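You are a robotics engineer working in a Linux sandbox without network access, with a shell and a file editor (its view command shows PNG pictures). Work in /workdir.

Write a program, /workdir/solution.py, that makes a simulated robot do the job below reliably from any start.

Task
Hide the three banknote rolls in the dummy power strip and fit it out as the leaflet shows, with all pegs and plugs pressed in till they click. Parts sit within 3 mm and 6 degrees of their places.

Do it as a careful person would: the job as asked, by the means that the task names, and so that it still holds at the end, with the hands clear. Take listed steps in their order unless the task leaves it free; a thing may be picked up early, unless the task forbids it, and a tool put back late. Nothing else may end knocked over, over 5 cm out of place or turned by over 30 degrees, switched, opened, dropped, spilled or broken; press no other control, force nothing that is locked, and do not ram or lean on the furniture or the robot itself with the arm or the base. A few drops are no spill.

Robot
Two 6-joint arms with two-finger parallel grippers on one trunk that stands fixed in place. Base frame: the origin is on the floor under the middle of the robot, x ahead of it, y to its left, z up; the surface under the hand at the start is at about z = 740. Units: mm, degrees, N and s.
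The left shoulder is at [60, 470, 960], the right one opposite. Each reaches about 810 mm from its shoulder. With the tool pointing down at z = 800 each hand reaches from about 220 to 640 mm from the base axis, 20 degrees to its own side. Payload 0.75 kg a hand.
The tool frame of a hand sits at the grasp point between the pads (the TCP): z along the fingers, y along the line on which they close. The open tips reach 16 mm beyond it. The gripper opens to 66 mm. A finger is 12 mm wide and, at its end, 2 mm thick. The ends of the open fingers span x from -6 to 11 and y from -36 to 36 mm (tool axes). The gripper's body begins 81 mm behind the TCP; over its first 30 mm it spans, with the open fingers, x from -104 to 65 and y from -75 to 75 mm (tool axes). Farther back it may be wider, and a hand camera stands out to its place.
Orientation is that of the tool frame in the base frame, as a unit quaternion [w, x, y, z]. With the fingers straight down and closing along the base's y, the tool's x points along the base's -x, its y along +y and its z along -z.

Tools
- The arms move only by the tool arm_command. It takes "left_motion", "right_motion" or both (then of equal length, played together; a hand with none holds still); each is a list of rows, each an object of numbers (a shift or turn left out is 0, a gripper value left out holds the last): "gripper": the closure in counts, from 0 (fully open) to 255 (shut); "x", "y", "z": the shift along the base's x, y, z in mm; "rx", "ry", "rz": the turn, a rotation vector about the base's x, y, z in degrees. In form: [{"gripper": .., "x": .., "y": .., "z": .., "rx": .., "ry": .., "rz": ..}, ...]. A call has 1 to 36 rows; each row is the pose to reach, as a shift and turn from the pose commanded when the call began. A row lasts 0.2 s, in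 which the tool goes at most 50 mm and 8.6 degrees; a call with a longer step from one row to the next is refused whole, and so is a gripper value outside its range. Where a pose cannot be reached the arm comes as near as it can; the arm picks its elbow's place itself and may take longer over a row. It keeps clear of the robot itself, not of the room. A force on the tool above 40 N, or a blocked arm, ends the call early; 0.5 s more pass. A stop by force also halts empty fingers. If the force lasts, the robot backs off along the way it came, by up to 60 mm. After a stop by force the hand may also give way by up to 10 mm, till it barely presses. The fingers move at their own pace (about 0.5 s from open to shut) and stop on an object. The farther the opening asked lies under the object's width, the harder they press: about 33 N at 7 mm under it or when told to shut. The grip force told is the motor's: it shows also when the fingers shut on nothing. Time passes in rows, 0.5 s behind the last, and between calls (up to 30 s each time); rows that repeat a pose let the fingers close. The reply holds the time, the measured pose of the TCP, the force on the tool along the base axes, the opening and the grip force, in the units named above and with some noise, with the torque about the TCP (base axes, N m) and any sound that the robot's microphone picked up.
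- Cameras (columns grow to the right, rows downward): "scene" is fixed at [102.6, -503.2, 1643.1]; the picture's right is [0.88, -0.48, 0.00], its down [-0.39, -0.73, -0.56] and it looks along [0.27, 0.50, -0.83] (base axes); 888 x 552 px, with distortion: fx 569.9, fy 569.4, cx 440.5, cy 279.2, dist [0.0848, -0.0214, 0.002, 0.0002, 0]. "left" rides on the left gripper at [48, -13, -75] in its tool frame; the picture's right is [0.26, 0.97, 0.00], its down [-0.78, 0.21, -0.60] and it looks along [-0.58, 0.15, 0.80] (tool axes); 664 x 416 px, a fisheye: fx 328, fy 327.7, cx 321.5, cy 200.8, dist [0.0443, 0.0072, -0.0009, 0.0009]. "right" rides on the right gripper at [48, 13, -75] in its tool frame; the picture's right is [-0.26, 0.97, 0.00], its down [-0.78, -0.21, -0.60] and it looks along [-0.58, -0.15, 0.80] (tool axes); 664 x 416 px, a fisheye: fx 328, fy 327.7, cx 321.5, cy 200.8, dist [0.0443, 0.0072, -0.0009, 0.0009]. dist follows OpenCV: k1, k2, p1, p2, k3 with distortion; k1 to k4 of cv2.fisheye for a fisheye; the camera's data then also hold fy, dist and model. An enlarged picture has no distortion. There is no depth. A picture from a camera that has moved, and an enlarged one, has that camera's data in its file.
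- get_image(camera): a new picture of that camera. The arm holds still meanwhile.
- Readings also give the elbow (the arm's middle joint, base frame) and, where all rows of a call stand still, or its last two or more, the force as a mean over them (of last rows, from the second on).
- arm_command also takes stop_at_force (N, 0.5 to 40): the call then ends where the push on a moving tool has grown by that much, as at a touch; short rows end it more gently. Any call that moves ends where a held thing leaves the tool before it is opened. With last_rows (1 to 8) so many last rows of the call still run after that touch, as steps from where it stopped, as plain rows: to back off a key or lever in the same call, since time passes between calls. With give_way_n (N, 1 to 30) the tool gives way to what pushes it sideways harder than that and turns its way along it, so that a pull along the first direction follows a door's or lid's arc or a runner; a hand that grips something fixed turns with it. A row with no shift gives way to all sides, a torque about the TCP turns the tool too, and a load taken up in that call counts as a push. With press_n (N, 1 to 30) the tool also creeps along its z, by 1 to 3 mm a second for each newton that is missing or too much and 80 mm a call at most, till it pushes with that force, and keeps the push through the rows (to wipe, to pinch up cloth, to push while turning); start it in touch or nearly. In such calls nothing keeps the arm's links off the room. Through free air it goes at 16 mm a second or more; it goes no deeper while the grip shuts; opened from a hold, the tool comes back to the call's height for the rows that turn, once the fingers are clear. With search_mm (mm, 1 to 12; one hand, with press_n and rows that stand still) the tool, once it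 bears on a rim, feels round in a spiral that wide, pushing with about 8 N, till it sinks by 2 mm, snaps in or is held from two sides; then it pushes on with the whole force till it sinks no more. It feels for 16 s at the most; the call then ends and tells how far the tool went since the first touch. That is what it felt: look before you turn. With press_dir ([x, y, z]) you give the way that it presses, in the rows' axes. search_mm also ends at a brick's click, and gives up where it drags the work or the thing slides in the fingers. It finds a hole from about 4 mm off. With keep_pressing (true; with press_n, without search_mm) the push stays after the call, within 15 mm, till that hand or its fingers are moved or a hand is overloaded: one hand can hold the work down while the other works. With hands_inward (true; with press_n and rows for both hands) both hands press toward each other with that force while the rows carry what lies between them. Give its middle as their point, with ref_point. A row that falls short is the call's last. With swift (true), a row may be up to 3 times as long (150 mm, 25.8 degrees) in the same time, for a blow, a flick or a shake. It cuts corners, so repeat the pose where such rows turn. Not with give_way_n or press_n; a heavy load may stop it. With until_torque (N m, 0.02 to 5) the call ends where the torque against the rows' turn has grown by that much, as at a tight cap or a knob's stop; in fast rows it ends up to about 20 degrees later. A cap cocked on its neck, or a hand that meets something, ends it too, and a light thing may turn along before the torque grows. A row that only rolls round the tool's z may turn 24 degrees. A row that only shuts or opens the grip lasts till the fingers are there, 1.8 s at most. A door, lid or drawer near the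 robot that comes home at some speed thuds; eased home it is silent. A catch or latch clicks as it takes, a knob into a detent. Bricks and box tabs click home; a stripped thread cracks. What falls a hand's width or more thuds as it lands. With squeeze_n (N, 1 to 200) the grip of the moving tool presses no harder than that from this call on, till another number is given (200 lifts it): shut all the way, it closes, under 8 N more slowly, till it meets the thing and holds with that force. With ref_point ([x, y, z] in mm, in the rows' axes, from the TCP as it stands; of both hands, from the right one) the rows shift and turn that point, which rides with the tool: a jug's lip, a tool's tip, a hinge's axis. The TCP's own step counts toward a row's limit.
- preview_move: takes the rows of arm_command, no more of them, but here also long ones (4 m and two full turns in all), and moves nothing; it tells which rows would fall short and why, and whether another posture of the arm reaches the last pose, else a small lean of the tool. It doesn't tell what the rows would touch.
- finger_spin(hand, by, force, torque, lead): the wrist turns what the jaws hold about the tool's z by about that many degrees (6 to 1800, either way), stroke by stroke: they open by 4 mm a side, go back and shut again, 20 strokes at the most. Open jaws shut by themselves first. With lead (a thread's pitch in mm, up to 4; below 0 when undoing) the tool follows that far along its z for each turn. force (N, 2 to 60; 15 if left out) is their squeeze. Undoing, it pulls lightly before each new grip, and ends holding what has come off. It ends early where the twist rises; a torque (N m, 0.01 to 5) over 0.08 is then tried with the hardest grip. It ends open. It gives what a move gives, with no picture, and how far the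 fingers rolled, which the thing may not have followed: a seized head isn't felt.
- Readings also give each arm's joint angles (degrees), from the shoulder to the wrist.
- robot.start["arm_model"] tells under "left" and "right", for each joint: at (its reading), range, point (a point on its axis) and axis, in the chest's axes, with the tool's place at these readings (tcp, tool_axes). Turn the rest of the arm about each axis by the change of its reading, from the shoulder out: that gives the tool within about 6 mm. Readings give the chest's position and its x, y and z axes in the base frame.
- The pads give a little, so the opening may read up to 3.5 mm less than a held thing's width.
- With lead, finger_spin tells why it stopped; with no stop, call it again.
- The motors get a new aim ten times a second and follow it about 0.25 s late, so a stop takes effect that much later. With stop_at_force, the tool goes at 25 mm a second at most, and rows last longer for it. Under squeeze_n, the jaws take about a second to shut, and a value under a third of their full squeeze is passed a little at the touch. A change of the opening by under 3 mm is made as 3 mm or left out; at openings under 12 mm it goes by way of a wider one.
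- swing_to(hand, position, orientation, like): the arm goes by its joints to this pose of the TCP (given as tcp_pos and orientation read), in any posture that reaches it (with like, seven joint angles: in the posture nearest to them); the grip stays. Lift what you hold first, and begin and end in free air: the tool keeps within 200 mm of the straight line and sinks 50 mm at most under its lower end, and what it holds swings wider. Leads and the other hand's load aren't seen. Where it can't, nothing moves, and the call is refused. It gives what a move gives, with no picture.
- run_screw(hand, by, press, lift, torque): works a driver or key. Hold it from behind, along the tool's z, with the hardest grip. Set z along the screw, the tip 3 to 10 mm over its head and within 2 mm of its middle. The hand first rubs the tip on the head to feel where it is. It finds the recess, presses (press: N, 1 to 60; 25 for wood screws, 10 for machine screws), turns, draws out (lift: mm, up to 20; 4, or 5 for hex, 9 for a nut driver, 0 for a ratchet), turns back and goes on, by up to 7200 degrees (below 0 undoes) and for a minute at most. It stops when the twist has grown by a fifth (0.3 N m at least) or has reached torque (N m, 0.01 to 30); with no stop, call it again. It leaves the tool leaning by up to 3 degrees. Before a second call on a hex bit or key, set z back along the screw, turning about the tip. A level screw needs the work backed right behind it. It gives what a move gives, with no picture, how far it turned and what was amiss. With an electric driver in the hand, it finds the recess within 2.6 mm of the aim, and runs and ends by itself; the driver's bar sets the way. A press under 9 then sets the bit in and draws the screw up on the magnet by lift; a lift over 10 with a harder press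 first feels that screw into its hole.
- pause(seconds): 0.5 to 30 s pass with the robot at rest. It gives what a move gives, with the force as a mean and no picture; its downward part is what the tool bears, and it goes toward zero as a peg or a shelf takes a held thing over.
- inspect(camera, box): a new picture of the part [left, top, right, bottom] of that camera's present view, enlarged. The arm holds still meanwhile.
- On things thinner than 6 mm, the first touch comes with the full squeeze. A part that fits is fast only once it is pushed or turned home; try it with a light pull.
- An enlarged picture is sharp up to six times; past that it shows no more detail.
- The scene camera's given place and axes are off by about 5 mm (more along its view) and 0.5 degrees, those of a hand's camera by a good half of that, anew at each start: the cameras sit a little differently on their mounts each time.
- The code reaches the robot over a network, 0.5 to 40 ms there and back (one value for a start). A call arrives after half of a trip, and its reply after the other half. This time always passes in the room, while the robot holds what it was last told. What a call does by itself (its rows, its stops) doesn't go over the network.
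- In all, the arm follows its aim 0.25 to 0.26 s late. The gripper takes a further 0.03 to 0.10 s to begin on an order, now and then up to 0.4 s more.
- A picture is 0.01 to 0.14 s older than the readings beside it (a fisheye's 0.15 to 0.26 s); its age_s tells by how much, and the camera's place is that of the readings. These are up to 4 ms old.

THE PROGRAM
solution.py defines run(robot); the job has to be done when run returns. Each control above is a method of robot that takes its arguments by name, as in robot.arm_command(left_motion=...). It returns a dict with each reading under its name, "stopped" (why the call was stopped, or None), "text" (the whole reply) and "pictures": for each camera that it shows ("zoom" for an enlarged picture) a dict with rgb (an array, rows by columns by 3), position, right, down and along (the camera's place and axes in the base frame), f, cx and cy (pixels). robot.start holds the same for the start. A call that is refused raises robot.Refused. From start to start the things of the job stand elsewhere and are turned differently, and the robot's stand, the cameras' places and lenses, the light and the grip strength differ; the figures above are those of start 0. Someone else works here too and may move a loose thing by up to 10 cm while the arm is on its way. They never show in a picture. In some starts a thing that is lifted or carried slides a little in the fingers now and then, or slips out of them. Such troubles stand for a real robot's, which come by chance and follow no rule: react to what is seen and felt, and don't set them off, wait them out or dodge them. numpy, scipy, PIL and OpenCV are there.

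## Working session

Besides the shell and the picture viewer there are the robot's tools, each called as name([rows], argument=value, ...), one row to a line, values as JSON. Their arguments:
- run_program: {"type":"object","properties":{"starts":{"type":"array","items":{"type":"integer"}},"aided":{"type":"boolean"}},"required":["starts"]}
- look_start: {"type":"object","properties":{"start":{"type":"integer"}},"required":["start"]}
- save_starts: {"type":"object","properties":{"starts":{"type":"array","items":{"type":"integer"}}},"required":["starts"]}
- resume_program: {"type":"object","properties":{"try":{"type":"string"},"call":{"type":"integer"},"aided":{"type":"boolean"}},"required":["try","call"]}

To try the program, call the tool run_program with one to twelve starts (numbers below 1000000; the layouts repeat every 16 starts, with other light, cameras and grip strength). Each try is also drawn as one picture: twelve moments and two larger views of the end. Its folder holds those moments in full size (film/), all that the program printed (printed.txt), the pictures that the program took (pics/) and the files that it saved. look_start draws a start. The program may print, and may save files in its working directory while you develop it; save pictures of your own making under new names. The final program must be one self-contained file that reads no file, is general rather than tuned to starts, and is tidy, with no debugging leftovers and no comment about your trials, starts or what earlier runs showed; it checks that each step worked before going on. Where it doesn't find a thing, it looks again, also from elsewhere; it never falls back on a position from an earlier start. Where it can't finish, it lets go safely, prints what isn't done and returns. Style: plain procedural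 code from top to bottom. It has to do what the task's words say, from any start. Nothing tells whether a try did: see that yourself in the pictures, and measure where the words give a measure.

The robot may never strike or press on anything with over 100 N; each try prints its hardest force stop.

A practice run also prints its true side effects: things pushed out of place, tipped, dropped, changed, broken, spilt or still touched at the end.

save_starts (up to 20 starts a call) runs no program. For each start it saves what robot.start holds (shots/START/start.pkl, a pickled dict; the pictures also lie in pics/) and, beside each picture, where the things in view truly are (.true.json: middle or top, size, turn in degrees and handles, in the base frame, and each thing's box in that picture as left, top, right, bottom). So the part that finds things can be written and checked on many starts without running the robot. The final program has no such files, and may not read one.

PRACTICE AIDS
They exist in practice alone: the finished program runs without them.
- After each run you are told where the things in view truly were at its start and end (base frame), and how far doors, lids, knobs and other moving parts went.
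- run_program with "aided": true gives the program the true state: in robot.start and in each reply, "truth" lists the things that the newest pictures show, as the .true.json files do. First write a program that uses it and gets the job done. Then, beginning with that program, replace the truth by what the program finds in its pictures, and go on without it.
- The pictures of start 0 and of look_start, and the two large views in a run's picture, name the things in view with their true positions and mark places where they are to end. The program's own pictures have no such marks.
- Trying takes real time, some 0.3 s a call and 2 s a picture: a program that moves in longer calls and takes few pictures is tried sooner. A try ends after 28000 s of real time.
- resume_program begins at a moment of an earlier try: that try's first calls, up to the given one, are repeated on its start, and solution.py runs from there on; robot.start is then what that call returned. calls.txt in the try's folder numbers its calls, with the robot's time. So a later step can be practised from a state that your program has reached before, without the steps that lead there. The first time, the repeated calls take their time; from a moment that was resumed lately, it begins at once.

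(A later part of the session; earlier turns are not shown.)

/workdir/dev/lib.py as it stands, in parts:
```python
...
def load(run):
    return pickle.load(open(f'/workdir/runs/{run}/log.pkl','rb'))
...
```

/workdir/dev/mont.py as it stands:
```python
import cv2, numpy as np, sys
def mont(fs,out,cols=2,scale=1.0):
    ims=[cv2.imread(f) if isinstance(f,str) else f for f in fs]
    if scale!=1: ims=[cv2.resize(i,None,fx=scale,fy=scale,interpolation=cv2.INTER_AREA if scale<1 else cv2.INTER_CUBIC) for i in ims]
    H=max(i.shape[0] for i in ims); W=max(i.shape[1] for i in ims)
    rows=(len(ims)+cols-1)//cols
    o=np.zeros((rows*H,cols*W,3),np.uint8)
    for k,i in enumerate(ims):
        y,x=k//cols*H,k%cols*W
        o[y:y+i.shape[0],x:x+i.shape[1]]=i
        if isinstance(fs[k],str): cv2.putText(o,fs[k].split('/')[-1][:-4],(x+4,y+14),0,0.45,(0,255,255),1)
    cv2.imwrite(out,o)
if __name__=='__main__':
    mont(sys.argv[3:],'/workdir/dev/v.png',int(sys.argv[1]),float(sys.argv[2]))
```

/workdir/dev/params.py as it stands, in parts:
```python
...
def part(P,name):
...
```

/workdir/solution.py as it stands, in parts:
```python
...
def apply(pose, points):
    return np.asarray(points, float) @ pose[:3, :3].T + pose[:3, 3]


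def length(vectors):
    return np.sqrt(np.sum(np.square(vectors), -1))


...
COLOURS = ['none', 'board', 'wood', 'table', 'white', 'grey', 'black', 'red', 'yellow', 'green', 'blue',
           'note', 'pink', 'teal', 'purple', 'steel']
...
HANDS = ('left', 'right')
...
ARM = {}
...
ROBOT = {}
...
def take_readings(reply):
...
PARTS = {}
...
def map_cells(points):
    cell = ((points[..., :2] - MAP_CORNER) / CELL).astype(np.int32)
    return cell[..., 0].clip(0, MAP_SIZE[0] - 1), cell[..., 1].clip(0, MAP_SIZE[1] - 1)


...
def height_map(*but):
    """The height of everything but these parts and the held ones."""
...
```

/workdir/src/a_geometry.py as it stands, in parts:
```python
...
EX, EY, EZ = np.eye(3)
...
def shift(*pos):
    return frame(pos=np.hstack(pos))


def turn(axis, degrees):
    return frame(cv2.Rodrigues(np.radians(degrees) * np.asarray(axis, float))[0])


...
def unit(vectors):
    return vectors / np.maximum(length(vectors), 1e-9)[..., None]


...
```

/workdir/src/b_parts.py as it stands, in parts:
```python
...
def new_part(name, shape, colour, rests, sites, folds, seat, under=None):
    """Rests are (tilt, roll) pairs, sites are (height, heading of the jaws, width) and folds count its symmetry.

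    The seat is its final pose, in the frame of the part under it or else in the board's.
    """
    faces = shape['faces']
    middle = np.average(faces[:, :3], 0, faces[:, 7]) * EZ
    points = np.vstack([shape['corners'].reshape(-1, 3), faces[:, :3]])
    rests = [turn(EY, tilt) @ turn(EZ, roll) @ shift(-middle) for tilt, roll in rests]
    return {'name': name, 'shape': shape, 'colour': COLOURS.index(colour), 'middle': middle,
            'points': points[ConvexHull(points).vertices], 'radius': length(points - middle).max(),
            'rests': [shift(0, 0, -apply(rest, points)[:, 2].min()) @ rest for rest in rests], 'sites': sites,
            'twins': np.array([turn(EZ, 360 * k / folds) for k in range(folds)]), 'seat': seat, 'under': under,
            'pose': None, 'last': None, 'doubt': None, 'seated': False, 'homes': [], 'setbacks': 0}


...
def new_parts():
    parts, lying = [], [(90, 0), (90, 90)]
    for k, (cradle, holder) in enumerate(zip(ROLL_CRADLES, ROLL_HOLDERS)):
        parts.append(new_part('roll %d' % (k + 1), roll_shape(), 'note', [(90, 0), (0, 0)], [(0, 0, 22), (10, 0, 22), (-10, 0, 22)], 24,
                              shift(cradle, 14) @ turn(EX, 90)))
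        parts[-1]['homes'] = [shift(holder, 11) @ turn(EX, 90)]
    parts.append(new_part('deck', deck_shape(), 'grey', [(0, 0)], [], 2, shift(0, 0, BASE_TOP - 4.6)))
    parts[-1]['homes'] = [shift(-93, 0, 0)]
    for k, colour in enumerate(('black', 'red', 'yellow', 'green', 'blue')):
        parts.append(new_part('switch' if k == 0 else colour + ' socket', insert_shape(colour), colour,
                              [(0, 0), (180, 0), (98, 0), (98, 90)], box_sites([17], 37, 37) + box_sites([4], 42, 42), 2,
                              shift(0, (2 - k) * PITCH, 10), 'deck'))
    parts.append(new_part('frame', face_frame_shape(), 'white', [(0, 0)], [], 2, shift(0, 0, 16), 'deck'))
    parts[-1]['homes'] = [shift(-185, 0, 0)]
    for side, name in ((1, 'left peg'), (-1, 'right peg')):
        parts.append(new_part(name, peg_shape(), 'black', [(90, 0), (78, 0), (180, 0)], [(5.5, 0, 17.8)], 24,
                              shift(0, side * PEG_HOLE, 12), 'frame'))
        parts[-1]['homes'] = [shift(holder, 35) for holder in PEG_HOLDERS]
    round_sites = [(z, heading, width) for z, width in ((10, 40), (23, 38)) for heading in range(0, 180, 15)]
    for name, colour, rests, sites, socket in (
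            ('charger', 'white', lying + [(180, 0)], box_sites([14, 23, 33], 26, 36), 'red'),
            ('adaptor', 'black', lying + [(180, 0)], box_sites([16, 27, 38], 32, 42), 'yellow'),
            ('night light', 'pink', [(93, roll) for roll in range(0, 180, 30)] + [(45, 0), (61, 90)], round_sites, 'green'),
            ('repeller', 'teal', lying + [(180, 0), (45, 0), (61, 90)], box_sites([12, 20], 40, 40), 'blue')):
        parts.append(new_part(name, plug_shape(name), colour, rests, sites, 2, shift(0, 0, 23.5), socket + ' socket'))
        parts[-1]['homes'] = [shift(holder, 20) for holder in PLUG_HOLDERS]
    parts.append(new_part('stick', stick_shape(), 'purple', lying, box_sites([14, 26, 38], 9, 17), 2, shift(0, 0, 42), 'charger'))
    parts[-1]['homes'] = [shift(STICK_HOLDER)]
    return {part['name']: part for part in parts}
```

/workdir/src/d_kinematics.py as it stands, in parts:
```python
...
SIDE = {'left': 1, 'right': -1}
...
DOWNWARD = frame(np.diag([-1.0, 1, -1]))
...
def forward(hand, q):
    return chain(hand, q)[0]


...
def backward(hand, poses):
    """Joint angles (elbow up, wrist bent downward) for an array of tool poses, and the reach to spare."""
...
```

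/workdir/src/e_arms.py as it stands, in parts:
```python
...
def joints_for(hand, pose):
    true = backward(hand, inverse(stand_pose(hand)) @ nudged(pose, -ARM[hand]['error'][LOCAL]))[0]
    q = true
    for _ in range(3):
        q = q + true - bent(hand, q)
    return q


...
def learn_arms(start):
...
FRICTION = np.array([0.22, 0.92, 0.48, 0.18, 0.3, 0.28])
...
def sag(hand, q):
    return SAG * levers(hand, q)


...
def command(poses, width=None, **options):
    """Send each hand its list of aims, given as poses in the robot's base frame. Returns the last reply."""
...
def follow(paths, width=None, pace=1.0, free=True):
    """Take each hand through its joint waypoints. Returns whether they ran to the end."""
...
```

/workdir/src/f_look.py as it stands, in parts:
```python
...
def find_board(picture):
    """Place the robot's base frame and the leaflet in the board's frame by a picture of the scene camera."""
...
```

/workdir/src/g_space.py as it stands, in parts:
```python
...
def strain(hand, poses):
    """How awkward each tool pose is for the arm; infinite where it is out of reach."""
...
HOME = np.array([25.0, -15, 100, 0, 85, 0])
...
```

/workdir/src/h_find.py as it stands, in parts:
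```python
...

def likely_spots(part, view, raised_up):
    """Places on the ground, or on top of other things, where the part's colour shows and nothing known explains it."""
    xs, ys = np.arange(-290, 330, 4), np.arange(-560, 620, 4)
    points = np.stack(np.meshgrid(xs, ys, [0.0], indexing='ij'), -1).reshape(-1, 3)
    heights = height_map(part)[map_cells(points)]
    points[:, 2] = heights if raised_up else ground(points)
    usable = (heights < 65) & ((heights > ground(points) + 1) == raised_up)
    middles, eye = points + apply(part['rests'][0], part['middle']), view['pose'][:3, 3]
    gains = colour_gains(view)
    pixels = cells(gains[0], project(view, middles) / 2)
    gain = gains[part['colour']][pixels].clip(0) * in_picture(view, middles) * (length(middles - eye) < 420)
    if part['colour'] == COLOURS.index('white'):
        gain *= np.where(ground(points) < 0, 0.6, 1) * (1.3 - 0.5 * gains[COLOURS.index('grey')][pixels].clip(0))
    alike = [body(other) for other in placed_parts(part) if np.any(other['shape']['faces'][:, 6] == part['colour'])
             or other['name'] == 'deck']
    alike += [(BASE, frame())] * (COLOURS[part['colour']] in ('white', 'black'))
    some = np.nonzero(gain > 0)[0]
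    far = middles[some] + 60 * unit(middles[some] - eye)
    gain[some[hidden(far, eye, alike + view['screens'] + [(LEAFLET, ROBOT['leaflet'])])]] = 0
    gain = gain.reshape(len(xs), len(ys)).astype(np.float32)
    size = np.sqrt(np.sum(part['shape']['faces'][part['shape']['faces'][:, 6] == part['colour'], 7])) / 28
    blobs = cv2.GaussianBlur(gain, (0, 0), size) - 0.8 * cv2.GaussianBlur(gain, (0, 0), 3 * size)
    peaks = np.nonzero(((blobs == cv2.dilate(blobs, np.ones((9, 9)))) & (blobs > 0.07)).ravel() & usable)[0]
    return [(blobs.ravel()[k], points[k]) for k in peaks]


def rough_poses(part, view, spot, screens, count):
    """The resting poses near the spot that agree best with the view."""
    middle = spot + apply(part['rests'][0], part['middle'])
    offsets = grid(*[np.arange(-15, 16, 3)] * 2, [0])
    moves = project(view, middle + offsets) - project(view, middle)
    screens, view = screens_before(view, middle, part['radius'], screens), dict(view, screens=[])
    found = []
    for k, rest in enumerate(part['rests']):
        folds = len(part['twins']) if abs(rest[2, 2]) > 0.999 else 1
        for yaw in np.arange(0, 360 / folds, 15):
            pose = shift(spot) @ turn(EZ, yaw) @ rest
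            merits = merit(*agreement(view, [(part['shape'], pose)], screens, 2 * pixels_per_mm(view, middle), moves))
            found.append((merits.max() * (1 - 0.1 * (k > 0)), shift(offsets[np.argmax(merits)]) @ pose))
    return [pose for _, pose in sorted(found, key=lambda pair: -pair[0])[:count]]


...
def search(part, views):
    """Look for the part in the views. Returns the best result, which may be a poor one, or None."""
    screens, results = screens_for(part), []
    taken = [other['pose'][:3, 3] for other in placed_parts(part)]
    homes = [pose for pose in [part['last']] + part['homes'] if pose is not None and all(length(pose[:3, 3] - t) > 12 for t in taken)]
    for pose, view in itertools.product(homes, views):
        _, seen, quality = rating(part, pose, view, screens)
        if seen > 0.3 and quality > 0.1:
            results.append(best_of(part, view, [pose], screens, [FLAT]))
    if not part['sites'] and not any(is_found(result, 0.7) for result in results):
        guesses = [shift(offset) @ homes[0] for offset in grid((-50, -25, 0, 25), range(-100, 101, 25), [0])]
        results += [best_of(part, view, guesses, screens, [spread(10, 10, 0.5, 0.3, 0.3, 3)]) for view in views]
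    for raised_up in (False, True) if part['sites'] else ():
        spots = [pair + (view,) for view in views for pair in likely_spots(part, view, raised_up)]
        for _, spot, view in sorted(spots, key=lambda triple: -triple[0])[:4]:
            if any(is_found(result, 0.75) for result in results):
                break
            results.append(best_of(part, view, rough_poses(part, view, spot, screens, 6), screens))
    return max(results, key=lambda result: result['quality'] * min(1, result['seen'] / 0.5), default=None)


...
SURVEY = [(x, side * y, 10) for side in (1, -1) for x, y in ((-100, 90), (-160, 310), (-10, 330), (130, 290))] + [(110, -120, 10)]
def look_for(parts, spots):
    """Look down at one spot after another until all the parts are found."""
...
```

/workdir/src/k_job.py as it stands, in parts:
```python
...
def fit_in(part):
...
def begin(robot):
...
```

```bash
cd /workdir && python - <<'EOF'
p='/workdir/src/h_find.py'; s=open(p).read()
s=s.replace('''def likely_spots(part, view, raised_up):
    """Places on the ground, or on top of other things, where the part's colour shows and nothing known explains it."""''','''def likely_spots(part, colour, view, raised_up):
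    """Places on the ground, or on top of other things, where a colour of the part shows that nothing known explains."""''')
a=s.index('def likely_spots'); b=s.index('def rough_poses')
s=s[:a]+s[a:b].replace("part['colour']","colour")+s[b:]
s=s.replace("spots = [pair + (view,) for view in views for pair in likely_spots(part, view, raised_up)]",
"spots = [pair + (view,) for view in views for colour in part['colours'] for pair in likely_spots(part, colour, view, raised_up)]")
s=s.replace("""    return max(results, key=lambda result: result['quality'] * min(1, result['seen'] / 0.5), default=None)""",
"""    heights, middles = height_map(part), [apply(result['pose'], part['middle']) for result in results]
    results = [result for result, middle in zip(results, middles) if heights[map_cells(middle)] < middle[2] or not part['sites']]
    return max(results, key=lambda result: result['quality'] * min(1, result['seen'] / 0.5), default=None)""")
open(p,'w').write(s)
p='/workdir/src/b_parts.py'; s=open(p).read()
s=s.replace("'colour': COLOURS.index(colour), 'middle'","'colours': [COLOURS.index(colour)], 'middle'")
s=s.replace("""    parts.append(new_part('frame',""","""    parts[4]['colours'].append(COLOURS.index('red'))
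    parts.append(new_part('frame',""")
open(p,'w').write(s)
EOF
cat > dev/tap.py <<'EOF'


import pickle, copy, glob, os
OUT = open('log.txt', 'w')
CALLS = [0]


class Counted:
    def __init__(self, robot):
        self.robot, self.start, self.Refused = robot, robot.start, robot.Refused

    def __getattr__(self, name):
        def call(**kw):
            CALLS[0] += 1
            reply = getattr(self.robot, name)(**kw)
            if name != 'get_image':
                extra = [l for l in reply['text'].split('\n') if any(w in l.lower() for w in ('sound', 'click', 'thud', 'stop', 'short', 'heard'))]
                if extra or reply['stopped']: say('      #%d' % CALLS[0], name, reply['stopped'], extra)
            elif 'truth' in reply:
                TRUTH[:] = [reply['truth']]
            return reply
        return call


TRUTH = []


def say(*a):
    with np.printoptions(suppress=True, precision=2, linewidth=250):
        print(*[str(round(float(x), 2) if isinstance(x, (float, np.floating)) else x).replace('array', '').replace('\n', '') for x in a], file=OUT, flush=True)


def packed(view):
    d = {k: v for k, v in view.items() if k not in ('rgb', 'distances', 'screens', 'gains')}
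    d['png'] = cv2.imencode('.png', view['rgb'].astype(np.uint8))[1]
    return d


def state():
    arms = {h: {k: (v['name'] if k == 'load' and v is not None else copy.deepcopy(v)) for k, v in ARM[h].items()} for h in HANDS}
    parts = {n: {k: copy.deepcopy(p.get(k)) for k in ('pose', 'doubt', 'seated', 'last', 'setbacks')} for n, p in PARTS.items()}
    return dict(arms=arms, parts=parts, robot={k: copy.deepcopy(ROBOT[k]) for k in ROBOT if k not in ('api', 'heights')}, call=CALLS[0])


def snapshot(tag, view=None, **more):
    with open('trace.pkl', 'ab') as f:
        pickle.dump(dict(state(), tag=tag, view=None if view is None else packed(view), truth=TRUTH[0] if TRUTH else None, **more), f)


def checkpoint(tag):
    reply = ROBOT['api'].pause(seconds=0.5); take_readings(reply)
    say('=== #%d' % CALLS[0], tag, 'clock', ROBOT['clock'], 'cpu', time.process_time())
    key = '_'.join('%d' % round(x / 2) for h in HANDS for x in reply[h + '_tcp_pos'])
    os.makedirs('states', exist_ok=True)
    pickle.dump(dict(state(), where=np.r_[reply['left_tcp_pos'], reply['right_tcp_pos']]), open('states/%d.pkl' % CALLS[0], 'wb'))


def restore(robot):
    S = robot.start; where = np.r_[S['left_tcp_pos'], S['right_tcp_pos']]
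    k = os.getcwd().split('start')[-1].split('_')[0]
    found = [pickle.load(open(f, 'rb')) for f in glob.glob('/workdir/runs/*_start%s*/states/*.pkl' % k)]
    st = min(found, key=lambda s: length(s['where'] - where) + abs(s['robot']['clock'] - S['clock']))
    say('restored', st['call'], length(st['where'] - where), st['robot']['clock'] - S['clock'])
    PARTS.update(new_parts()); ROBOT.update(st['robot'], api=robot); CALLS[0] = st['call']
    for n, p in st['parts'].items(): PARTS[n].update(p)
    for h, a in st['arms'].items(): ARM[h] = dict(a, load=PARTS.get(a['load']))
EOF
cat > dev/e3.py <<'EOF'


ORDER = ['deck', 'frame', 'roll 1', 'roll 2', 'roll 3', 'stick', 'yellow socket', 'green socket', 'blue socket', 'repeller', 'night light', 'red socket', 'adaptor', 'switch', 'left peg', 'right peg', 'charger']
JOB = ['roll 1', 'roll 2', 'roll 3', 'deck', 'yellow socket', 'red socket', 'green socket', 'switch', 'blue socket', 'frame', 'left peg', 'right peg', 'night light', 'repeller', 'charger', 'adaptor', 'stick']


def run(robot):
    robot = Counted(robot)
    if robot.start['clock'] > 1:
        restore(robot)
    else:
        begin(robot)
        look_for([PARTS[n] for n in ORDER], SURVEY)
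        say('missing', [n for n in ORDER if PARTS[n]['pose'] is None])
        snapshot('survey')
    for name in JOB[:JOB.index(LAST) + 1]:
        if not PARTS[name]['seated']:
            checkpoint(name)
            if not fit_in(PARTS[name]):
                print('failed', name)
                break
    checkpoint('end')
EOF
cat > dev/mk.sh <<'EOF'
#!/bin/bash
cd /workdir; cat src/[a-y]_*.py dev/tap.py dev/${2:-e3}.py > solution.py; echo "LAST = '${1:-stick}'" >> solution.py; python -m py_compile solution.py
EOF
chmod +x dev/mk.sh; dev/mk.sh 'roll 3'; grep -n "\['colour'\]" src/*.py
```

```text
(no output)
```

run_program(starts=[1,0], aided=true)

```text
start 1: the program ran to its end; ended at 486 s after 265 calls; force stops 0; side effects: none; picture: runs/012_start1/film.png
truly, at the start (base frame, mm): blue banknote roll middle [568.0, 295.0, 759.0], turned 0.0 degrees; blue banknote roll middle [508.0, 295.0, 759.0], turned 0.0 degrees; blue banknote roll middle [448.0, 295.0, 759.0], turned 0.0 degrees; socket deck middle [435.0, 50.0, 756.0], turned -90.0 degrees; switch insert middle [379.0, 258.0, 762.0], turned -140.0 degrees; red socket insert middle [430.0, 447.0, 760.0], turned 122.0 degrees; yellow socket insert middle [526.0, 404.0, 760.0], turned 122.0 degrees; green socket insert middle [324.0, 381.0, 760.0], turned -32.0 degrees; blue socket insert middle [395.0, 375.0, 760.0], turned 81.0 degrees; face frame middle [343.0, 50.0, 754.0], turned -90.0 degrees; locking peg middle [345.0, -233.0, 757.0], turned 116.0 degrees; locking peg middle [412.0, -331.0, 757.0], turned -136.0 degrees; phone charger middle [664.0, -281.0, 753.0], turned -97.0 degrees; mains adaptor middle [506.0, -205.0, 764.0], turned -35.0 degrees; night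 light middle [589.0, -151.0, 768.0], turned -11.0 degrees; mosquito repeller middle [491.0, -341.0, 768.0], turned -82.0 degrees
truly, at the end (base frame, mm): blue banknote roll middle [528.0, 131.0, 763.0], turned 0.0 degrees; blue banknote roll middle [528.0, 51.0, 763.0], turned 0.0 degrees; blue banknote roll middle [528.0, -32.0, 763.0], turned 0.0 degrees; socket deck middle [435.0, 50.0, 756.0], turned -90.0 degrees; switch insert middle [379.0, 258.0, 762.0], turned -140.0 degrees; red socket insert middle [430.0, 447.0, 760.0], turned 122.0 degrees; yellow socket insert middle [526.0, 404.0, 760.0], turned 123.0 degrees; green socket insert middle [324.0, 381.0, 760.0], turned -32.0 degrees; blue socket insert middle [395.0, 375.0, 760.0], turned 81.0 degrees; face frame middle [343.0, 50.0, 754.0], turned -90.0 degrees; locking peg middle [345.0, -233.0, 757.0], turned 115.0 degrees; locking peg middle [412.0, -331.0, 757.0], turned -135.0 degrees; phone charger middle [664.0, -281.0, 753.0], turned -97.0 degrees; mains adaptor middle [506.0, -205.0, 764.0], turned -35.0 degrees; night light middle [589.0, -151.0, 768.0], turned -11.0 degrees; mosquito repeller middle [491.0, -341.0, 768.0], turned -81.0 degrees

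start 0: the program ran to its end; ended at 368 s after 207 calls; force stops 0; side effects: none; picture: runs/012_start0/film.png
truly, at the start (base frame, mm): blue banknote roll middle [518.0, 245.0, 759.0], turned 0.0 degrees; blue banknote roll middle [458.0, 245.0, 759.0], turned 0.0 degrees; blue banknote roll middle [398.0, 245.0, 759.0], turned 0.0 degrees; socket deck middle [385.0, 0.0, 756.0], turned -90.0 degrees; switch insert middle [332.0, 285.0, 762.0], turned -100.0 degrees; red socket insert middle [368.0, 360.0, 760.0], turned -90.0 degrees; yellow socket insert middle [577.0, 360.0, 757.0], turned 19.0 degrees; green socket insert middle [264.0, 324.0, 760.0], turned -80.0 degrees; blue socket insert middle [254.0, 258.0, 760.0], turned -16.0 degrees; face frame middle [293.0, 0.0, 754.0], turned -90.0 degrees; locking peg middle [397.0, -194.0, 757.0], turned 100.0 degrees; locking peg middle [373.0, -303.0, 757.0], turned -20.0 degrees; phone charger middle [538.0, -296.0, 761.0], turned -141.0 degrees; mains adaptor middle [251.0, -323.0, 764.0], turned 87.0 degrees; night light middle [508.0, -240.0, 779.0], turned -90.0 degrees; mosquito repeller middle [449.0, -316.0, 768.0], turned -116.0 degrees
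truly, at the end (base frame, mm): blue banknote roll middle [478.0, 84.0, 763.0], turned 180.0 degrees; blue banknote roll middle [478.0, 2.0, 763.0], turned -180.0 degrees; blue banknote roll middle [479.0, -81.0, 763.0], turned 0.0 degrees; socket deck middle [384.0, 0.0, 756.0], turned -90.0 degrees; switch insert middle [331.0, 285.0, 762.0], turned -100.0 degrees; red socket insert middle [367.0, 360.0, 760.0], turned -90.0 degrees; yellow socket insert middle [577.0, 360.0, 757.0], turned 19.0 degrees; green socket insert middle [263.0, 324.0, 760.0], turned -80.0 degrees; blue socket insert middle [253.0, 258.0, 760.0], turned -16.0 degrees; face frame middle [292.0, 0.0, 754.0], turned -90.0 degrees; locking peg middle [395.0, -195.0, 755.0], turned 149.0 degrees; locking peg middle [373.0, -304.0, 757.0], turned -20.0 degrees; phone charger middle [538.0, -296.0, 761.0], turned -141.0 degrees; mains adaptor middle [250.0, -323.0, 764.0], turned 87.0 degrees; night light middle [508.0, -240.0, 779.0], turned -90.0 degrees; mosquito repeller middle [448.0, -316.0, 768.0], turned -113.0 degrees
```

```bash
cd /workdir && cat runs/012_start0/log.txt | cut -c1-220; grep -E "===|missing|plan|place|seat miss" runs/012_start1/log.txt | cut -c1-200
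```

```text
board True [-470.35    2.24 -745.38]
calib 1.0
calib 0.99
board True [-471.04    1.82 -745.99]
missing ['stick', 'green socket']
=== #30 roll 1 clock 82.3 cpu 29.07
roll 1 0 82.3
   plan 1.85 8 [('left', ([-0.  , -0.01, -1.  ]))] [ 40.08 246.12  11.28]
   there roll 1 1.04 0.9
   miss 3.62 [([ 2.78, -1.32,  1.71, -0.13, -0.69,  0.35])]
   there roll 1 0.97 0.97
   miss 1.59 [([ 0.7 ,  1.1 ,  0.94, -0.55, -0.85, -0.1 ])]
   widths [21.] 22
   grip left 0.92 [-0.44  0.06 -0.91  0.01 -0.41  0.28] innov [ 0.63 -0.1  -0.04  0.07  0.02 -0.05]
   place True 2 6.07 2.24
   grip left 0.95 [-0.04 -0.07 -0.01 -0.12  0.01 -0.17] innov [-0.11 -0.08 -0.25 -0.04  0.12 -0.04]
   at [[ 0.02  0.07 49.88]] [([ 0.57,  0.4 , -0.11])]
   settle 1.6 [[ 0.6  -0.34 23.44]]
   grip left 0.94 [ 0.01  0.01  0.01  0.03  0.01 -0.01] innov [ 0.2  -0.05 -0.22 -0.02 -0.02  0.02]
   at [[ 0.82 -0.39 23.21]] [([-0.45, -0.24,  0.27])]
   settle 2.46 [[ 1.27 -0.7  16.99]]
   grip left 0.95 [ 0.01  0.02 -0.04  0.03  0.02  0.03] innov [-0.12 -0.05 -0.18 -0.01  0.03 -0.03]
   at [[ 1.16 -0.75 16.84]] [([-0.09,  0.15,  0.4 ])]
   settle 2.05 [[ 1.14 -0.94 14.92]]
   down 10.0 [[ 0.82 -1.92 13.1 ]]
   down 5.07 [[ 1.5  -0.54  7.22]]
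   down 5.07 [[ 1.44 -0.36  6.95]]
   grip left 1.0 [-0.12 -0.06 -0.62 -0.   -5.26 -0.17] innov [-0.38 -0.04  0.3  -0.02 -0.16  0.02]
   final [[ 1.02 -0.53  7.87]]
   there roll 1 1.0 0.82
   seat miss [ 0.78  0.09  0.72  2.14  0.08 -0.13]
=== #79 roll 2 clock 160.4 cpu 30.63
roll 2 0 160.4
   plan 3.11 8 [('left', ([-0.  , -0.35, -0.94]))] [-19.88 246.02  11.32]
   there roll 2 1.11 0.87
   miss 0.74 [([-0.28,  0.61,  0.28,  0.15,  0.45,  0.52])]
   there roll 2 1.08 0.94
   miss 0.49 [([-0.46, -0.02,  0.1 ,  0.22,  0.12, -0.06])]
   widths [21.] 22
   grip left 0.99 [ 0.21 -0.02  0.17 -0.2  -0.28  0.55] innov [ 0.04 -0.01 -0.13  0.02 -0.05  0.  ]
   place True 2 8.89 2.91
   grip left 0.96 [-0.04  0.02 -0.08  0.03  0.12 -0.1 ] innov [-0.19 -0.03  0.12 -0.05 -0.07  0.11]
   at [[ 3.48 -0.71 50.58]] [([ 0.83,  0.81, -0.07])]
   settle 1.63 [[ 0.23 -1.18 23.1 ]]
   grip left 0.94 [ 0.01  0.05  0.04  0.02 -0.07 -0.04] innov [-0.18  0.08 -0.22 -0.03 -0.04  0.01]
   at [[ 0.01 -1.13 22.85]] [([-0.63, -0.29,  0.14])]
   settle 1.45 [[-0.93 -0.3  16.08]]
   grip left 0.95 [-0.01  0.05  0.01  0.02 -0.13 -0.06] innov [ 0.07  0.03 -0.17 -0.01 -0.1   0.  ]
   at [[-0.89 -0.27 15.9 ]] [([-0.74, -0.2 ,  0.26])]
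   settle 1.53 [[-0.59 -0.55 14.8 ]]
   down 10.0 [[-0.21 -0.55 11.41]]
   down 7.89 [[ 0.44 -1.14  9.71]]
   down 7.89 [[-0.65  0.28  6.33]]
   grip left 0.95 [-0.02 -0.02  0.03 -0.    0.01  0.03] innov [-0.06 -0.05 -0.04 -0.02 -0.08  0.01]
   final [[-0.67  0.23  6.26]]
   there roll 2 1.08 0.89
   seat miss [-0.    0.52  1.17  0.56 -0.    0.07]
=== #121 roll 3 clock 225.8 cpu 32.23
roll 3 0 225.8
   plan 3.78 8 [('left', ([ 0.  ,  0.16, -0.99]))] [-79.87 245.84  11.32]
   there roll 3 1.08 0.91
   miss 0.47 [([ 0.08, -0.27,  0.35, -0.02, -0.18, -0.27])]
   there roll 3 1.04 0.95
   miss 0.52 [([-0.18, -0.38,  0.02, -0.65, -0.51, -0.15])]
   widths [21.] 22
   grip left 0.96 [ 0.53 -0.08  0.22  0.05  0.83 -0.29] innov [-0.39  0.02 -0.36  0.04 -0.05 -0.08]
   place False 8 0.0 3.7
   grip left 0.98 [-0.05  0.01  0.13  0.03 -0.12 -0.15] innov [-1.02 -0.21 -1.08  0.08  0.03  0.04]
   at [[ 1.14 -2.18 34.23]] [([ 0.57, -0.44, -0.3 ])]
   settle 0.93 [[ 0.07  0.36 10.85]]
   grip left 0.98 [ 0.01 -0.03 -0.03  0.03 -0.   -0.06] innov [ 0.07 -0.04 -0.06  0.05  0.01 -0.01]
   at [[ 0.15  0.36 10.82]] [([-0.58, -0.35, -0.24])]
   settle 1.73 [[-1.15  1.19  2.5 ]]
   grip left 0.98 [ 0.02 -0.03 -0.05  0.02  0.07 -0.02] innov [ 0.03  0.02 -0.11  0.06 -0.01 -0.  ]
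   at [[-1.11  1.25  2.45]] [([-1.19, -0.59, -0.23])]
   settle 1.18 [[ 0.55 -0.49  2.42]]
   down -1.0 [[ 0.02 -0.95  0.36]]
   down -1.0 [[ 0.07 -0.84  0.02]]
   grip left 0.96 [-0.02 -0.01  0.    0.01  0.13  0.04] innov [-0.27 -0.1   0.02  0.    0.02 -0.05]
   final [[-0.22 -0.93  0.03]]
roll 3 1 289.3
   plan 1.91 8 [('right', ([ 0.  ,  0.01, -1.  ]))] [-93.55 -27.78  27.48]
   there roll 3 1.04 0.89
   miss 0.97 [([ 0.31, -0.79, -0.49,  0.33, -0.3 ,  0.13])]
   there roll 3 1.0 0.94
   miss 1.16 [([-1.11, -0.47, -0.47,  0.35, -0.77, -0.07])]
   widths [21.] 22
   grip right 0.94 [-0.37  0.04 -0.23 -0.    1.04 -0.25] innov [ 0.12 -0.11  0.03  0.01  0.    0.03]
   place True 2 3.68 1.75
   grip right 0.9 [-0.08 -0.01  0.   -0.   -0.05  0.07] innov [-0.52 -0.04 -0.13  0.34 -0.01 -0.12]
   at [[ 0.2   2.45 47.02]] [([-0.9 , -0.83,  0.41])]
   settle 0.83 [[ 0.5   0.25 22.61]]
   grip right 0.92 [ 0.01  0.01 -0.01  0.    0.04 -0.  ] innov [-0.17 -0.11 -0.2   0.03  0.03  0.12]
   at [[ 0.32  0.14 22.41]] [([ 0.46, -0.62,  0.22])]
   settle 2.78 [[ 1.08  1.08 17.33]]
   grip right 0.93 [ 0.01 -0.   -0.05 -0.    0.08  0.01] innov [ 0.11  0.08  0.13  0.03 -0.02  0.01]
   at [[ 1.2   1.16 17.5 ]] [([ 0.56, -0.64,  0.21])]
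   settle 2.52 [[ 1.41  1.87 14.42]]
   down 10.0 [[ 2.56 -0.37 12.72]]
   down 5.0 [[ 1.17 -0.58  7.12]]
   down 2.68 [[0.07 0.39 3.33]]
   down 2.68 [[0.05 0.06 1.94]]
   grip right 0.94 [-0.02 -0.01 -0.01 -0.    0.02  0.01] innov [-0.11  0.04 -0.04 -0.09 -0.04 -0.04]
   final [[-0.05  0.11  1.92]]
   there roll 3 1.01 0.91
   seat miss [ 0.77 -0.09  1.38 -1.37  0.24 -0.33]
=== #207 end clock 367.9 cpu 35.65
missing ['stick']
=== #31 roll 1 clock 114.6 cpu 48.92
   plan 1.9 8 [('left', ([-0.  , -0.01, -1.  ]))] [ 40.02 246.11  11.36]
   place True 2 4.94 2.02
   seat miss [0.4  0.05 1.53 1.16 0.06 0.02]
=== #81 roll 2 clock 190.6 cpu 50.38
   plan 3.0 8 [('left', ([-0.  , -0.18, -0.98]))] [-19.14 245.56  11.22]
   place False 8 0.0 4.4
   plan 2.85 8 [('left', ([-0.18,  0.  , -0.98]))] [-90.23 135.39  28.51]
   place True 2 7.48 2.83
   seat miss [ 0.81  1.23  1.42 -0.66  0.16  0.11]
=== #169 roll 3 clock 331.4 cpu 53.62
   plan 5.51 8 [('left', ([ 0.  ,  0.17, -0.99]))] [-79.27 246.55  11.35]
   place False 8 0.0 5.42
   plan 3.67 8 [('right', ([ 0.34,  0.01, -0.94]))] [-92.87 -27.1   27.68]
   place True 2 9.61 3.33
   seat miss [ 0.84  0.03  1.08 -0.3  -0.15 -0.2 ]
=== #265 end clock 486.2 cpu 56.79
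```

View /workdir/runs/012_start0/film.png

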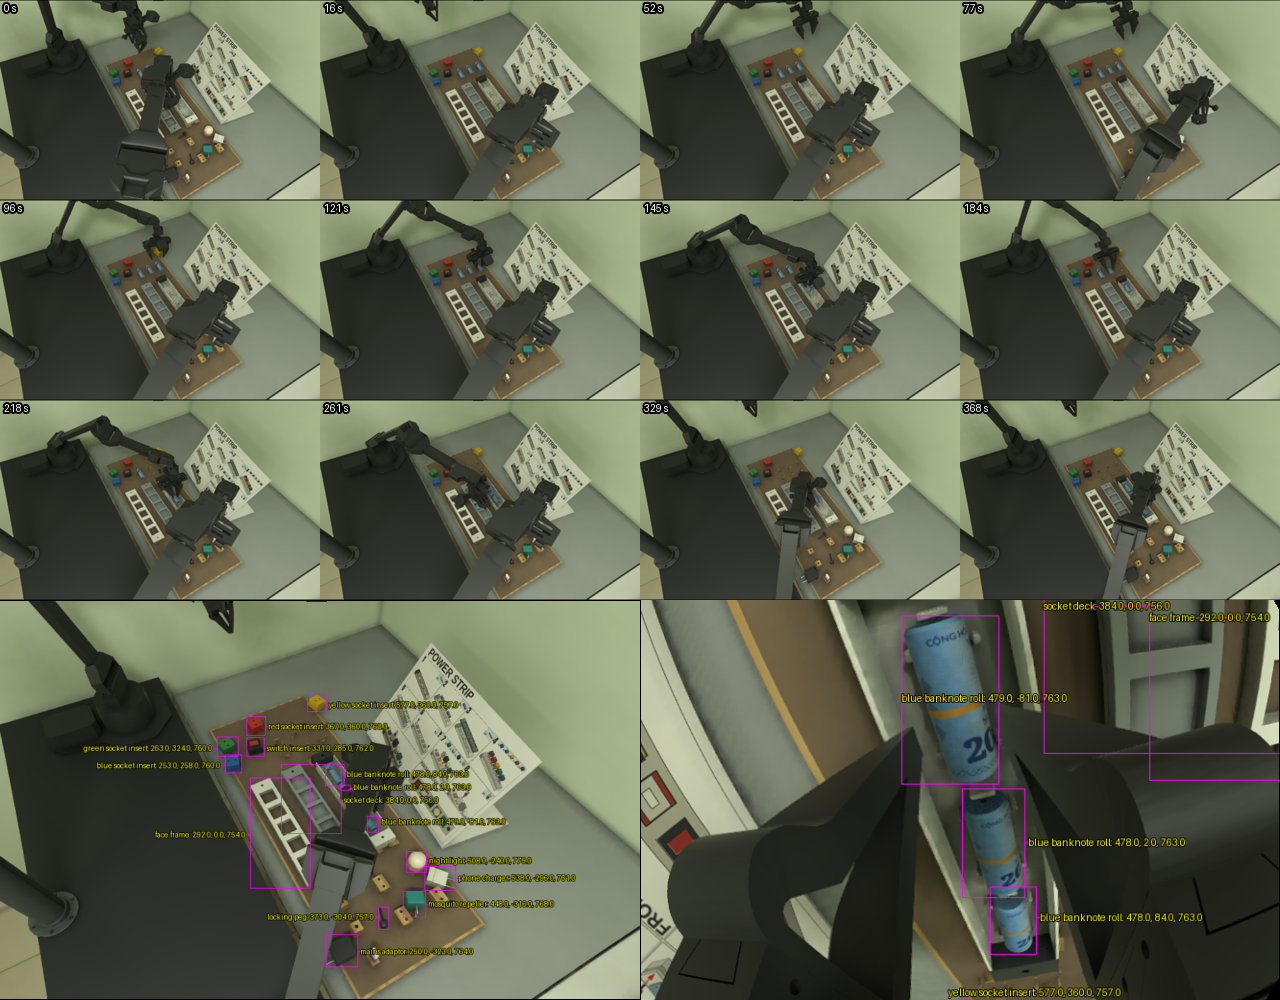

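```bash
cd /workdir && cat > dev/e4.py <<'EOF'


def run(robot):
    ROBOT['api'] = robot; PARTS.update(new_parts()); learn_arms(robot.start)
    find_board(robot.start['pictures']['scene'])
    LOG = []; rng = np.random.default_rng(int(os.getcwd().split('start')[-1]))
    def cmd(kind, poses):
        a0 = {h: ARM[h]['aim'].copy() for h in HANDS}
        r = command(poses)
        LOG.append(dict(kind=kind, a0=a0, aims={h: np.array([backward(h, p)[0] for p in poses[h]]) for h in poses}, q={h: ARM[h]['joints'].copy() for h in HANDS}, reply={k: v for k, v in r.items() if k not in ('pictures', 'truth')}))
    for k in range(4):
        goals = {}
        for h in HANDS:
            while True:
                T = shift(rng.uniform(-150, 20), SIDE[h] * rng.uniform(190, 300) * (1 if k % 2 else 1), 110) @ turn(EZ, rng.uniform(0, 360)) @ turn(EY, rng.uniform(-25, 25)) @ DOWNWARD
                if k % 2 == (h == 'left'): T[1, 3] = SIDE[h] * rng.uniform(0, 100)
                else: T[1, 3] = SIDE[h] * rng.uniform(300, 350)
                if strain(h, T[None])[0] < 1.2: break
            goals[h] = joints_for(h, T)
        follow({h: [HOME] for h in HANDS}); follow({h: [goals[h]] for h in HANDS})
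        cmd('start', {h: [forward(h, ARM[h]['aim'])] * 3 for h in HANDS})
        centre = {h: forward(h, ARM[h]['aim']) for h in HANDS}
        for i in range(75):
            kind = 'T' if i < 35 else 'J' if i < 60 else 'S'
            if rng.random() < .15: kind = 'H'
            poses = {}
            for h in HANDS:
                P = forward(h, ARM[h]['aim']); sh = (0.5, 0.8, 0.95, 1, 1)
                if kind == 'H': poses[h] = [P] * 5
                if kind == 'T':
                    d = unit(rng.normal(size=3)) * rng.uniform(0, 9) + 0.15 * (centre[h] - P)[:3, 3]
                    poses[h] = [shift(s * d) @ P for s in sh]
                if kind == 'J':
                    d = rng.uniform(-2, 2, 6) * FRICTION + 0.15 * (backward(h, centre[h])[0] - ARM[h]['aim'])
                    poses[h] = [forward(h, ARM[h]['aim'] + s * d) for s in sh]
                if kind == 'S':
                    if i % 5 == 0 or 'way' not in ARM[h]: ARM[h]['way'] = rng.uniform(-1, 1, 6) * FRICTION
                    poses[h] = [forward(h, ARM[h]['aim'] + s * ARM[h]['way']) for s in sh]
            cmd(kind, poses)
    pickle.dump(dict(log=LOG, arm={h: ARM[h] for h in HANDS}), open('log.pkl', 'wb'))
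EOF
dev/mk.sh stick e4
```

```text
(no output)
```

run_program(starts=[1,3], aided=true)

```text
start 1: the program ran to its end; ended at 499 s after 312 calls; force stops 0; side effects: none; picture: runs/013_start1/film.png
truly, at the start (base frame, mm): blue banknote roll middle [568.0, 295.0, 759.0], turned 0.0 degrees; blue banknote roll middle [508.0, 295.0, 759.0], turned 0.0 degrees; blue banknote roll middle [448.0, 295.0, 759.0], turned 0.0 degrees; socket deck middle [435.0, 50.0, 756.0], turned -90.0 degrees; switch insert middle [379.0, 258.0, 762.0], turned -140.0 degrees; red socket insert middle [430.0, 447.0, 760.0], turned 122.0 degrees; yellow socket insert middle [526.0, 404.0, 760.0], turned 122.0 degrees; green socket insert middle [324.0, 381.0, 760.0], turned -32.0 degrees; blue socket insert middle [395.0, 375.0, 760.0], turned 81.0 degrees; face frame middle [343.0, 50.0, 754.0], turned -90.0 degrees; locking peg middle [345.0, -233.0, 757.0], turned 116.0 degrees; locking peg middle [412.0, -331.0, 757.0], turned -136.0 degrees; phone charger middle [664.0, -281.0, 753.0], turned -97.0 degrees; mains adaptor middle [506.0, -205.0, 764.0], turned -35.0 degrees; night light middle [589.0, -151.0, 768.0], turned -11.0 degrees; mosquito repeller middle [491.0, -341.0, 768.0], turned -82.0 degrees
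truly, at the end (base frame, mm): blue banknote roll middle [568.0, 295.0, 759.0], turned 0.0 degrees; blue banknote roll middle [508.0, 295.0, 759.0], turned 0.0 degrees; blue banknote roll middle [448.0, 295.0, 759.0], turned 0.0 degrees; socket deck middle [435.0, 50.0, 756.0], turned -90.0 degrees; switch insert middle [379.0, 258.0, 762.0], turned -140.0 degrees; red socket insert middle [430.0, 447.0, 760.0], turned 122.0 degrees; yellow socket insert middle [526.0, 404.0, 760.0], turned 123.0 degrees; green socket insert middle [324.0, 381.0, 760.0], turned -32.0 degrees; blue socket insert middle [395.0, 375.0, 760.0], turned 81.0 degrees; face frame middle [332.0, -6.0, 754.0], turned -90.0 degrees; locking peg middle [345.0, -233.0, 757.0], turned 116.0 degrees; locking peg middle [412.0, -331.0, 757.0], turned -136.0 degrees; phone charger middle [664.0, -281.0, 753.0], turned -97.0 degrees; mains adaptor middle [506.0, -205.0, 764.0], turned -35.0 degrees; night light middle [589.0, -151.0, 768.0], turned -11.0 degrees; mosquito repeller middle [491.0, -341.0, 768.0], turned -84.0 degrees

start 3: the program ran to its end; ended at 499 s after 312 calls; force stops 0; side effects: strip repeller is still touched; picture: runs/013_start3/film.png
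truly, at the start (base frame, mm): blue banknote roll middle [618.0, 245.0, 759.0], turned 0.0 degrees; blue banknote roll middle [558.0, 245.0, 759.0], turned 0.0 degrees; blue banknote roll middle [498.0, 245.0, 759.0], turned 0.0 degrees; socket deck middle [485.0, 0.0, 756.0], turned -90.0 degrees; switch insert middle [442.0, 240.0, 762.0], turned 44.0 degrees; red socket insert middle [464.0, 329.0, 760.0], turned 75.0 degrees; yellow socket insert middle [674.0, 339.0, 758.0], turned -169.0 degrees; green socket insert middle [355.0, 341.0, 760.0], turned 156.0 degrees; blue socket insert middle [543.0, 360.0, 760.0], turned -90.0 degrees; face frame middle [393.0, 0.0, 754.0], turned -90.0 degrees; locking peg middle [335.0, -306.0, 757.0], turned 110.0 degrees; locking peg middle [644.0, -393.0, 757.0], turned 62.0 degrees; phone charger middle [635.0, -291.0, 761.0], turned 63.0 degrees; mains adaptor middle [476.0, -370.0, 764.0], turned 140.0 degrees; night light middle [575.0, -199.0, 768.0], turned 64.0 degrees; mosquito repeller middle [548.0, -340.0, 768.0], turned -93.0 degrees
truly, at the end (base frame, mm): blue banknote roll middle [618.0, 245.0, 759.0], turned 1.0 degrees; blue banknote roll middle [558.0, 245.0, 759.0], turned 1.0 degrees; blue banknote roll middle [498.0, 245.0, 759.0], turned 1.0 degrees; socket deck middle [485.0, 0.0, 756.0], turned -90.0 degrees; switch insert middle [442.0, 240.0, 762.0], turned 44.0 degrees; red socket insert middle [464.0, 329.0, 760.0], turned 75.0 degrees; yellow socket insert middle [674.0, 339.0, 757.0], turned -169.0 degrees; green socket insert middle [355.0, 341.0, 760.0], turned 156.0 degrees; blue socket insert middle [543.0, 360.0, 760.0], turned -90.0 degrees; face frame middle [393.0, 0.0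, 754.0], turned -90.0 degrees; locking peg middle [335.0, -306.0, 757.0], turned 110.0 degrees; locking peg middle [644.0, -393.0, 757.0], turned 62.0 degrees; phone charger middle [635.0, -291.0, 761.0], turned 63.0 degrees; mains adaptor middle [476.0, -370.0, 764.0], turned 140.0 degrees; night light middle [575.0, -199.0, 768.0], turned 64.0 degrees; mosquito repeller middle [548.0, -340.0, 768.0], turned -151.0 degrees
```

```bash
cd /workdir/dev && export OMP_NUM_THREADS=1 OPENBLAS_NUM_THREADS=1 && cat > sysid.py <<'EOF'
from lib import *
D=load('013_start1'); ARM.update(D['arm']); L=D['log']
print(L[1]['reply']['text'][:900])
h='left'
for k in list(range(0,22))+list(range(36,50)):
    x=L[k]; q=x['q'][h]; 
    print(x['kind'][0],'daim',x['aims'][h][-1]-x['a0'][h],'dq',q-L[k-1]['q'][h] if k else '','lead',x['aims'][h][-1]-q-sag(h,q))
EOF
python sysid.py
```

```text
clock: 12.3
left_tcp_pos: [457.4, 358.1, 862.2]
left_orientation: [-0.176, -0.434, 0.879, -0.085]
left_ft_force: [3.8, 0.7, 2.3]
left_moment: [0.04, 0.27, -0.17]
left_grip_width: 65.9
left_grasp_force: 0.0
left_joint angles: [6.6, 27.1, 0.0, 93.7, 20.1, 72.5, 50.8]
left_elbow: [247.9, 447.8, 1200.1]
right_tcp_pos: [500.7, -38.7, 857.0]
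right_orientation: [0.003, 0.976, -0.038, 0.213]
right_ft_force: [-14.7, -20.4, -0.4]
right_moment: [0.27, -0.24, 0.14]
right_grip_width: 65.9
right_grasp_force: 0.0
right_joint angles: [50.6, 51.0, 0.0, 51.3, -21.9, 64.2, -117.7]
right_elbow: [232.1, -260.9, 1102.9]
left joints allow a turn about the tool's z of: [220.0, -120.0]
right joints allow a turn about the tool's z of: [290.0, -50.0]
chest position: [0.0, -0.1, 960.1]
chest axes: [[1.0, 0.0, 0.0], [0.0, 1.0, 0.0], [0.0, 0.0, 1.0]]
s daim [-0.  0.  0.  0.  0. -0.] dq  lead [-0.2   0.92 -0.48  0.12 -0.21  0.31]
T daim [ 0.97 -0.71  0.41  0.2  -0.01  0.94] dq [ 0.65  0.04 -0.04  0.16  0.    0.62] lead [ 0.12  0.17 -0.04  0.15 -0.22  0.64]
T daim [-0.51  0.66 -0.57 -0.11  0.07 -0.47] dq [-0.17 -0.01 -0.04  0.01 -0.01 -0.09] lead [-0.22  0.83 -0.57  0.03 -0.14  0.25]
T daim [ 0.11 -1.13  1.84  0.11 -0.69 -0.16] dq [ 0.   -0.    1.07  0.03 -0.7  -0.16] lead [-0.11 -0.31  0.19  0.11 -0.13  0.26]
T daim [ 0.24  0.46 -1.93 -0.1   1.3   0.74] dq [ 0.01  0.02 -1.19  0.01  1.    0.37] lead [ 0.13  0.14 -0.54 -0.01  0.17  0.62]
H daim [-0.  0.  0.  0. -0. -0.] dq [ 0.01  0.   -0.08 -0.01  0.04  0.07] lead [ 0.12  0.14 -0.46  0.    0.14  0.55]
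T daim [ 0.08 -0.1   0.34  0.04 -0.25 -0.02] dq [ 0.14 -0.02  0.    0.03 -0.06 -0.03] lead [ 0.05  0.06 -0.13  0.02 -0.05  0.56]
T daim [-0.11  0.1  -0.01 -0.02 -0.05 -0.13] dq [ 0.01  0.01 -0.    0.   -0.01  0.  ] lead [-0.07  0.15 -0.13 -0.   -0.1   0.43]
T daim [-0.26  1.24 -0.49  0.02 -0.63 -0.5 ] dq [-0.12  0.33 -0.    0.03 -0.58 -0.34] lead [-0.21  1.07 -0.62 -0.01 -0.14  0.26]
T daim [-0.08 -0.08  0.06 -0.02  0.04 -0.06] dq [-0.13  0.08 -0.05 -0.02 -0.01 -0.11] lead [-0.16  0.91 -0.51 -0.01 -0.09  0.31]
T daim [-0.18 -0.91  2.22  0.11 -1.18 -0.63] dq [-0.15 -0.    1.48 -0.04 -1.06 -0.51] lead [-0.19 -0.01  0.22  0.14 -0.2   0.2 ]
T daim [-0.1  -0.01 -0.14 -0.04  0.17 -0.03] dq [-0.1  -0.    0.06  0.    0.   -0.06] lead [-0.19 -0.02  0.02  0.09 -0.04  0.23]
T daim [-0.23 -0.01  0.79  0.04 -0.67 -0.48] dq [-0.2  -0.01  0.58  0.06 -0.4  -0.45] lead [-0.21 -0.03  0.24  0.07 -0.3   0.2 ]
T daim [ 0.3  -0.26 -0.03  0.04  0.18  0.36] dq [ 0.06  0.01  0.09 -0.01  0.01  0.08] lead [ 0.03 -0.3   0.12  0.12 -0.13  0.48]
T daim [ 0.72  0.23 -0.1   0.19 -0.34  0.56] dq [ 0.67  0.02  0.01  0.19 -0.21  0.42] lead [ 0.07 -0.09  0.02  0.12 -0.26  0.62]
H daim [ 0.  0.  0.  0. -0. -0.] dq [ 0.01 -0.03  0.07  0.01 -0.08 -0.  ] lead [ 0.06 -0.06 -0.05  0.11 -0.18  0.62]
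T daim [ 0.17  0.83 -1.32 -0.02  0.41  0.32] dq [ 0.14 -0.04 -0.88  0.03  0.13  0.34] lead [ 0.08  0.82 -0.49  0.05  0.1   0.6 ]
T daim [ 0.09 -1.22  0.43 -0.08  0.72  0.37] dq [ 0.09  0.02 -0.09 -0.03  0.63  0.39] lead [ 0.08 -0.43  0.03 -0.    0.19  0.58]
T daim [-0.22 -0.19  0.04 -0.07  0.2  -0.13] dq [-0.01 -0.05  0.07  0.02  0.07 -0.01] lead [-0.14 -0.58  0.   -0.09  0.32  0.45]
T daim [-0.1   0.2  -1.12 -0.13  0.89  0.25] dq [-0.05 -0.01 -0.48 -0.06  0.91  0.1 ] lead [-0.19 -0.36 -0.63 -0.16  0.31  0.59]
T daim [-0.36  1.53 -0.73  0.   -0.63 -0.6 ] dq [-0.29  0.23 -0.7  -0.04 -0.18 -0.23] lead [-0.26  0.94 -0.66 -0.11 -0.15  0.22]
T daim [-0.08 -0.62  1.2   0.05 -0.53 -0.28] dq [-0.09  0.02  0.3   0.02 -0.56 -0.23] lead [-0.25  0.31  0.24 -0.08 -0.12  0.18]
J daim [-0.2   0.97 -1.08 -0.28 -0.05  0.07] dq [-0.15  0.12 -1.03 -0.15  0.05 -0.08] lead [-0.18  0.88 -0.58 -0.16  0.08  0.43]
J daim [-0.43 -0.53  0.03  0.09 -0.07 -0.11] dq [-0.31 -0.03 -0.02 -0.11  0.04  0.  ] lead [-0.3   0.37 -0.53  0.04 -0.03  0.32]
H daim [-0.  0.  0.  0.  0. -0.] dq [-0.04  0.04 -0.11 -0.02  0.07 -0.01] lead [-0.26  0.33 -0.42  0.06 -0.1   0.33]
J daim [-0.41 -0.53 -0.94  0.09 -0.31 -0.46] dq [-0.36 -0.04 -0.83  0.02 -0.24 -0.21] lead [-0.31 -0.15 -0.53  0.13 -0.16  0.07]
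J daim [ 0.3  -1.33  0.64  0.21 -0.1   0.23] dq [ 0.08 -0.03 -0.04  0.    0.02 -0.  ] lead [-0.09 -1.44  0.15  0.34 -0.28  0.31]
J daim [ 0.29 -0.57  0.75 -0.05  0.06 -0.31] dq [ 0.25 -0.73  0.79  0.06 -0.29  0.01] lead [-0.05 -1.29  0.11  0.23  0.07 -0.01]
H daim [0. 0. 0. 0. 0. 0.] dq [-0.   -0.03  0.03  0.04 -0.   -0.02] lead [-0.05 -1.27  0.07  0.19  0.07  0.01]
J daim [ 0.27  1.89  0.16 -0.29  0.22  0.03] dq [ 0.16 -0.03  0.2  -0.03  0.06 -0.21] lead [ 0.06  0.65  0.03 -0.07  0.23  0.25]
J daim [-0.38  1.76  0.19  0.23  0.09  0.6 ] dq [-0.03  1.5   0.05  0.08  0.22  0.42] lead [-0.29  0.91  0.16  0.08  0.1   0.42]
J daim [-0.34 -0.3   0.06 -0.12  0.83 -0.1 ] dq [-0.36 -0.03  0.19 -0.04  0.72  0.13] lead [-0.27  0.63  0.02 -0.    0.21  0.2 ]
J daim [ 0.19 -0.99  0.19 -0.23 -0.09  0.07] dq [ 0.01  0.03  0.08 -0.01  0.11 -0.04] lead [-0.09 -0.38  0.13 -0.21  0.    0.31]
H daim [0. 0. 0. 0. 0. 0.] dq [ 0.03 -0.02  0.03 -0.07 -0.01  0.03] lead [-0.12 -0.36  0.1  -0.14  0.01  0.27]
J daim [ 0.47  0.81  0.46 -0.31  0.35 -0.06] dq [ 0.29  0.01  0.43 -0.35  0.29  0.03] lead [ 0.06  0.43  0.13 -0.11  0.08  0.19]
J daim [-0.34 -0.97 -0.47  0.04  0.44  0.18] dq [-0.01  0.03 -0.29 -0.21  0.81  0.12] lead [-0.28 -0.56 -0.04  0.14 -0.3   0.25]
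```

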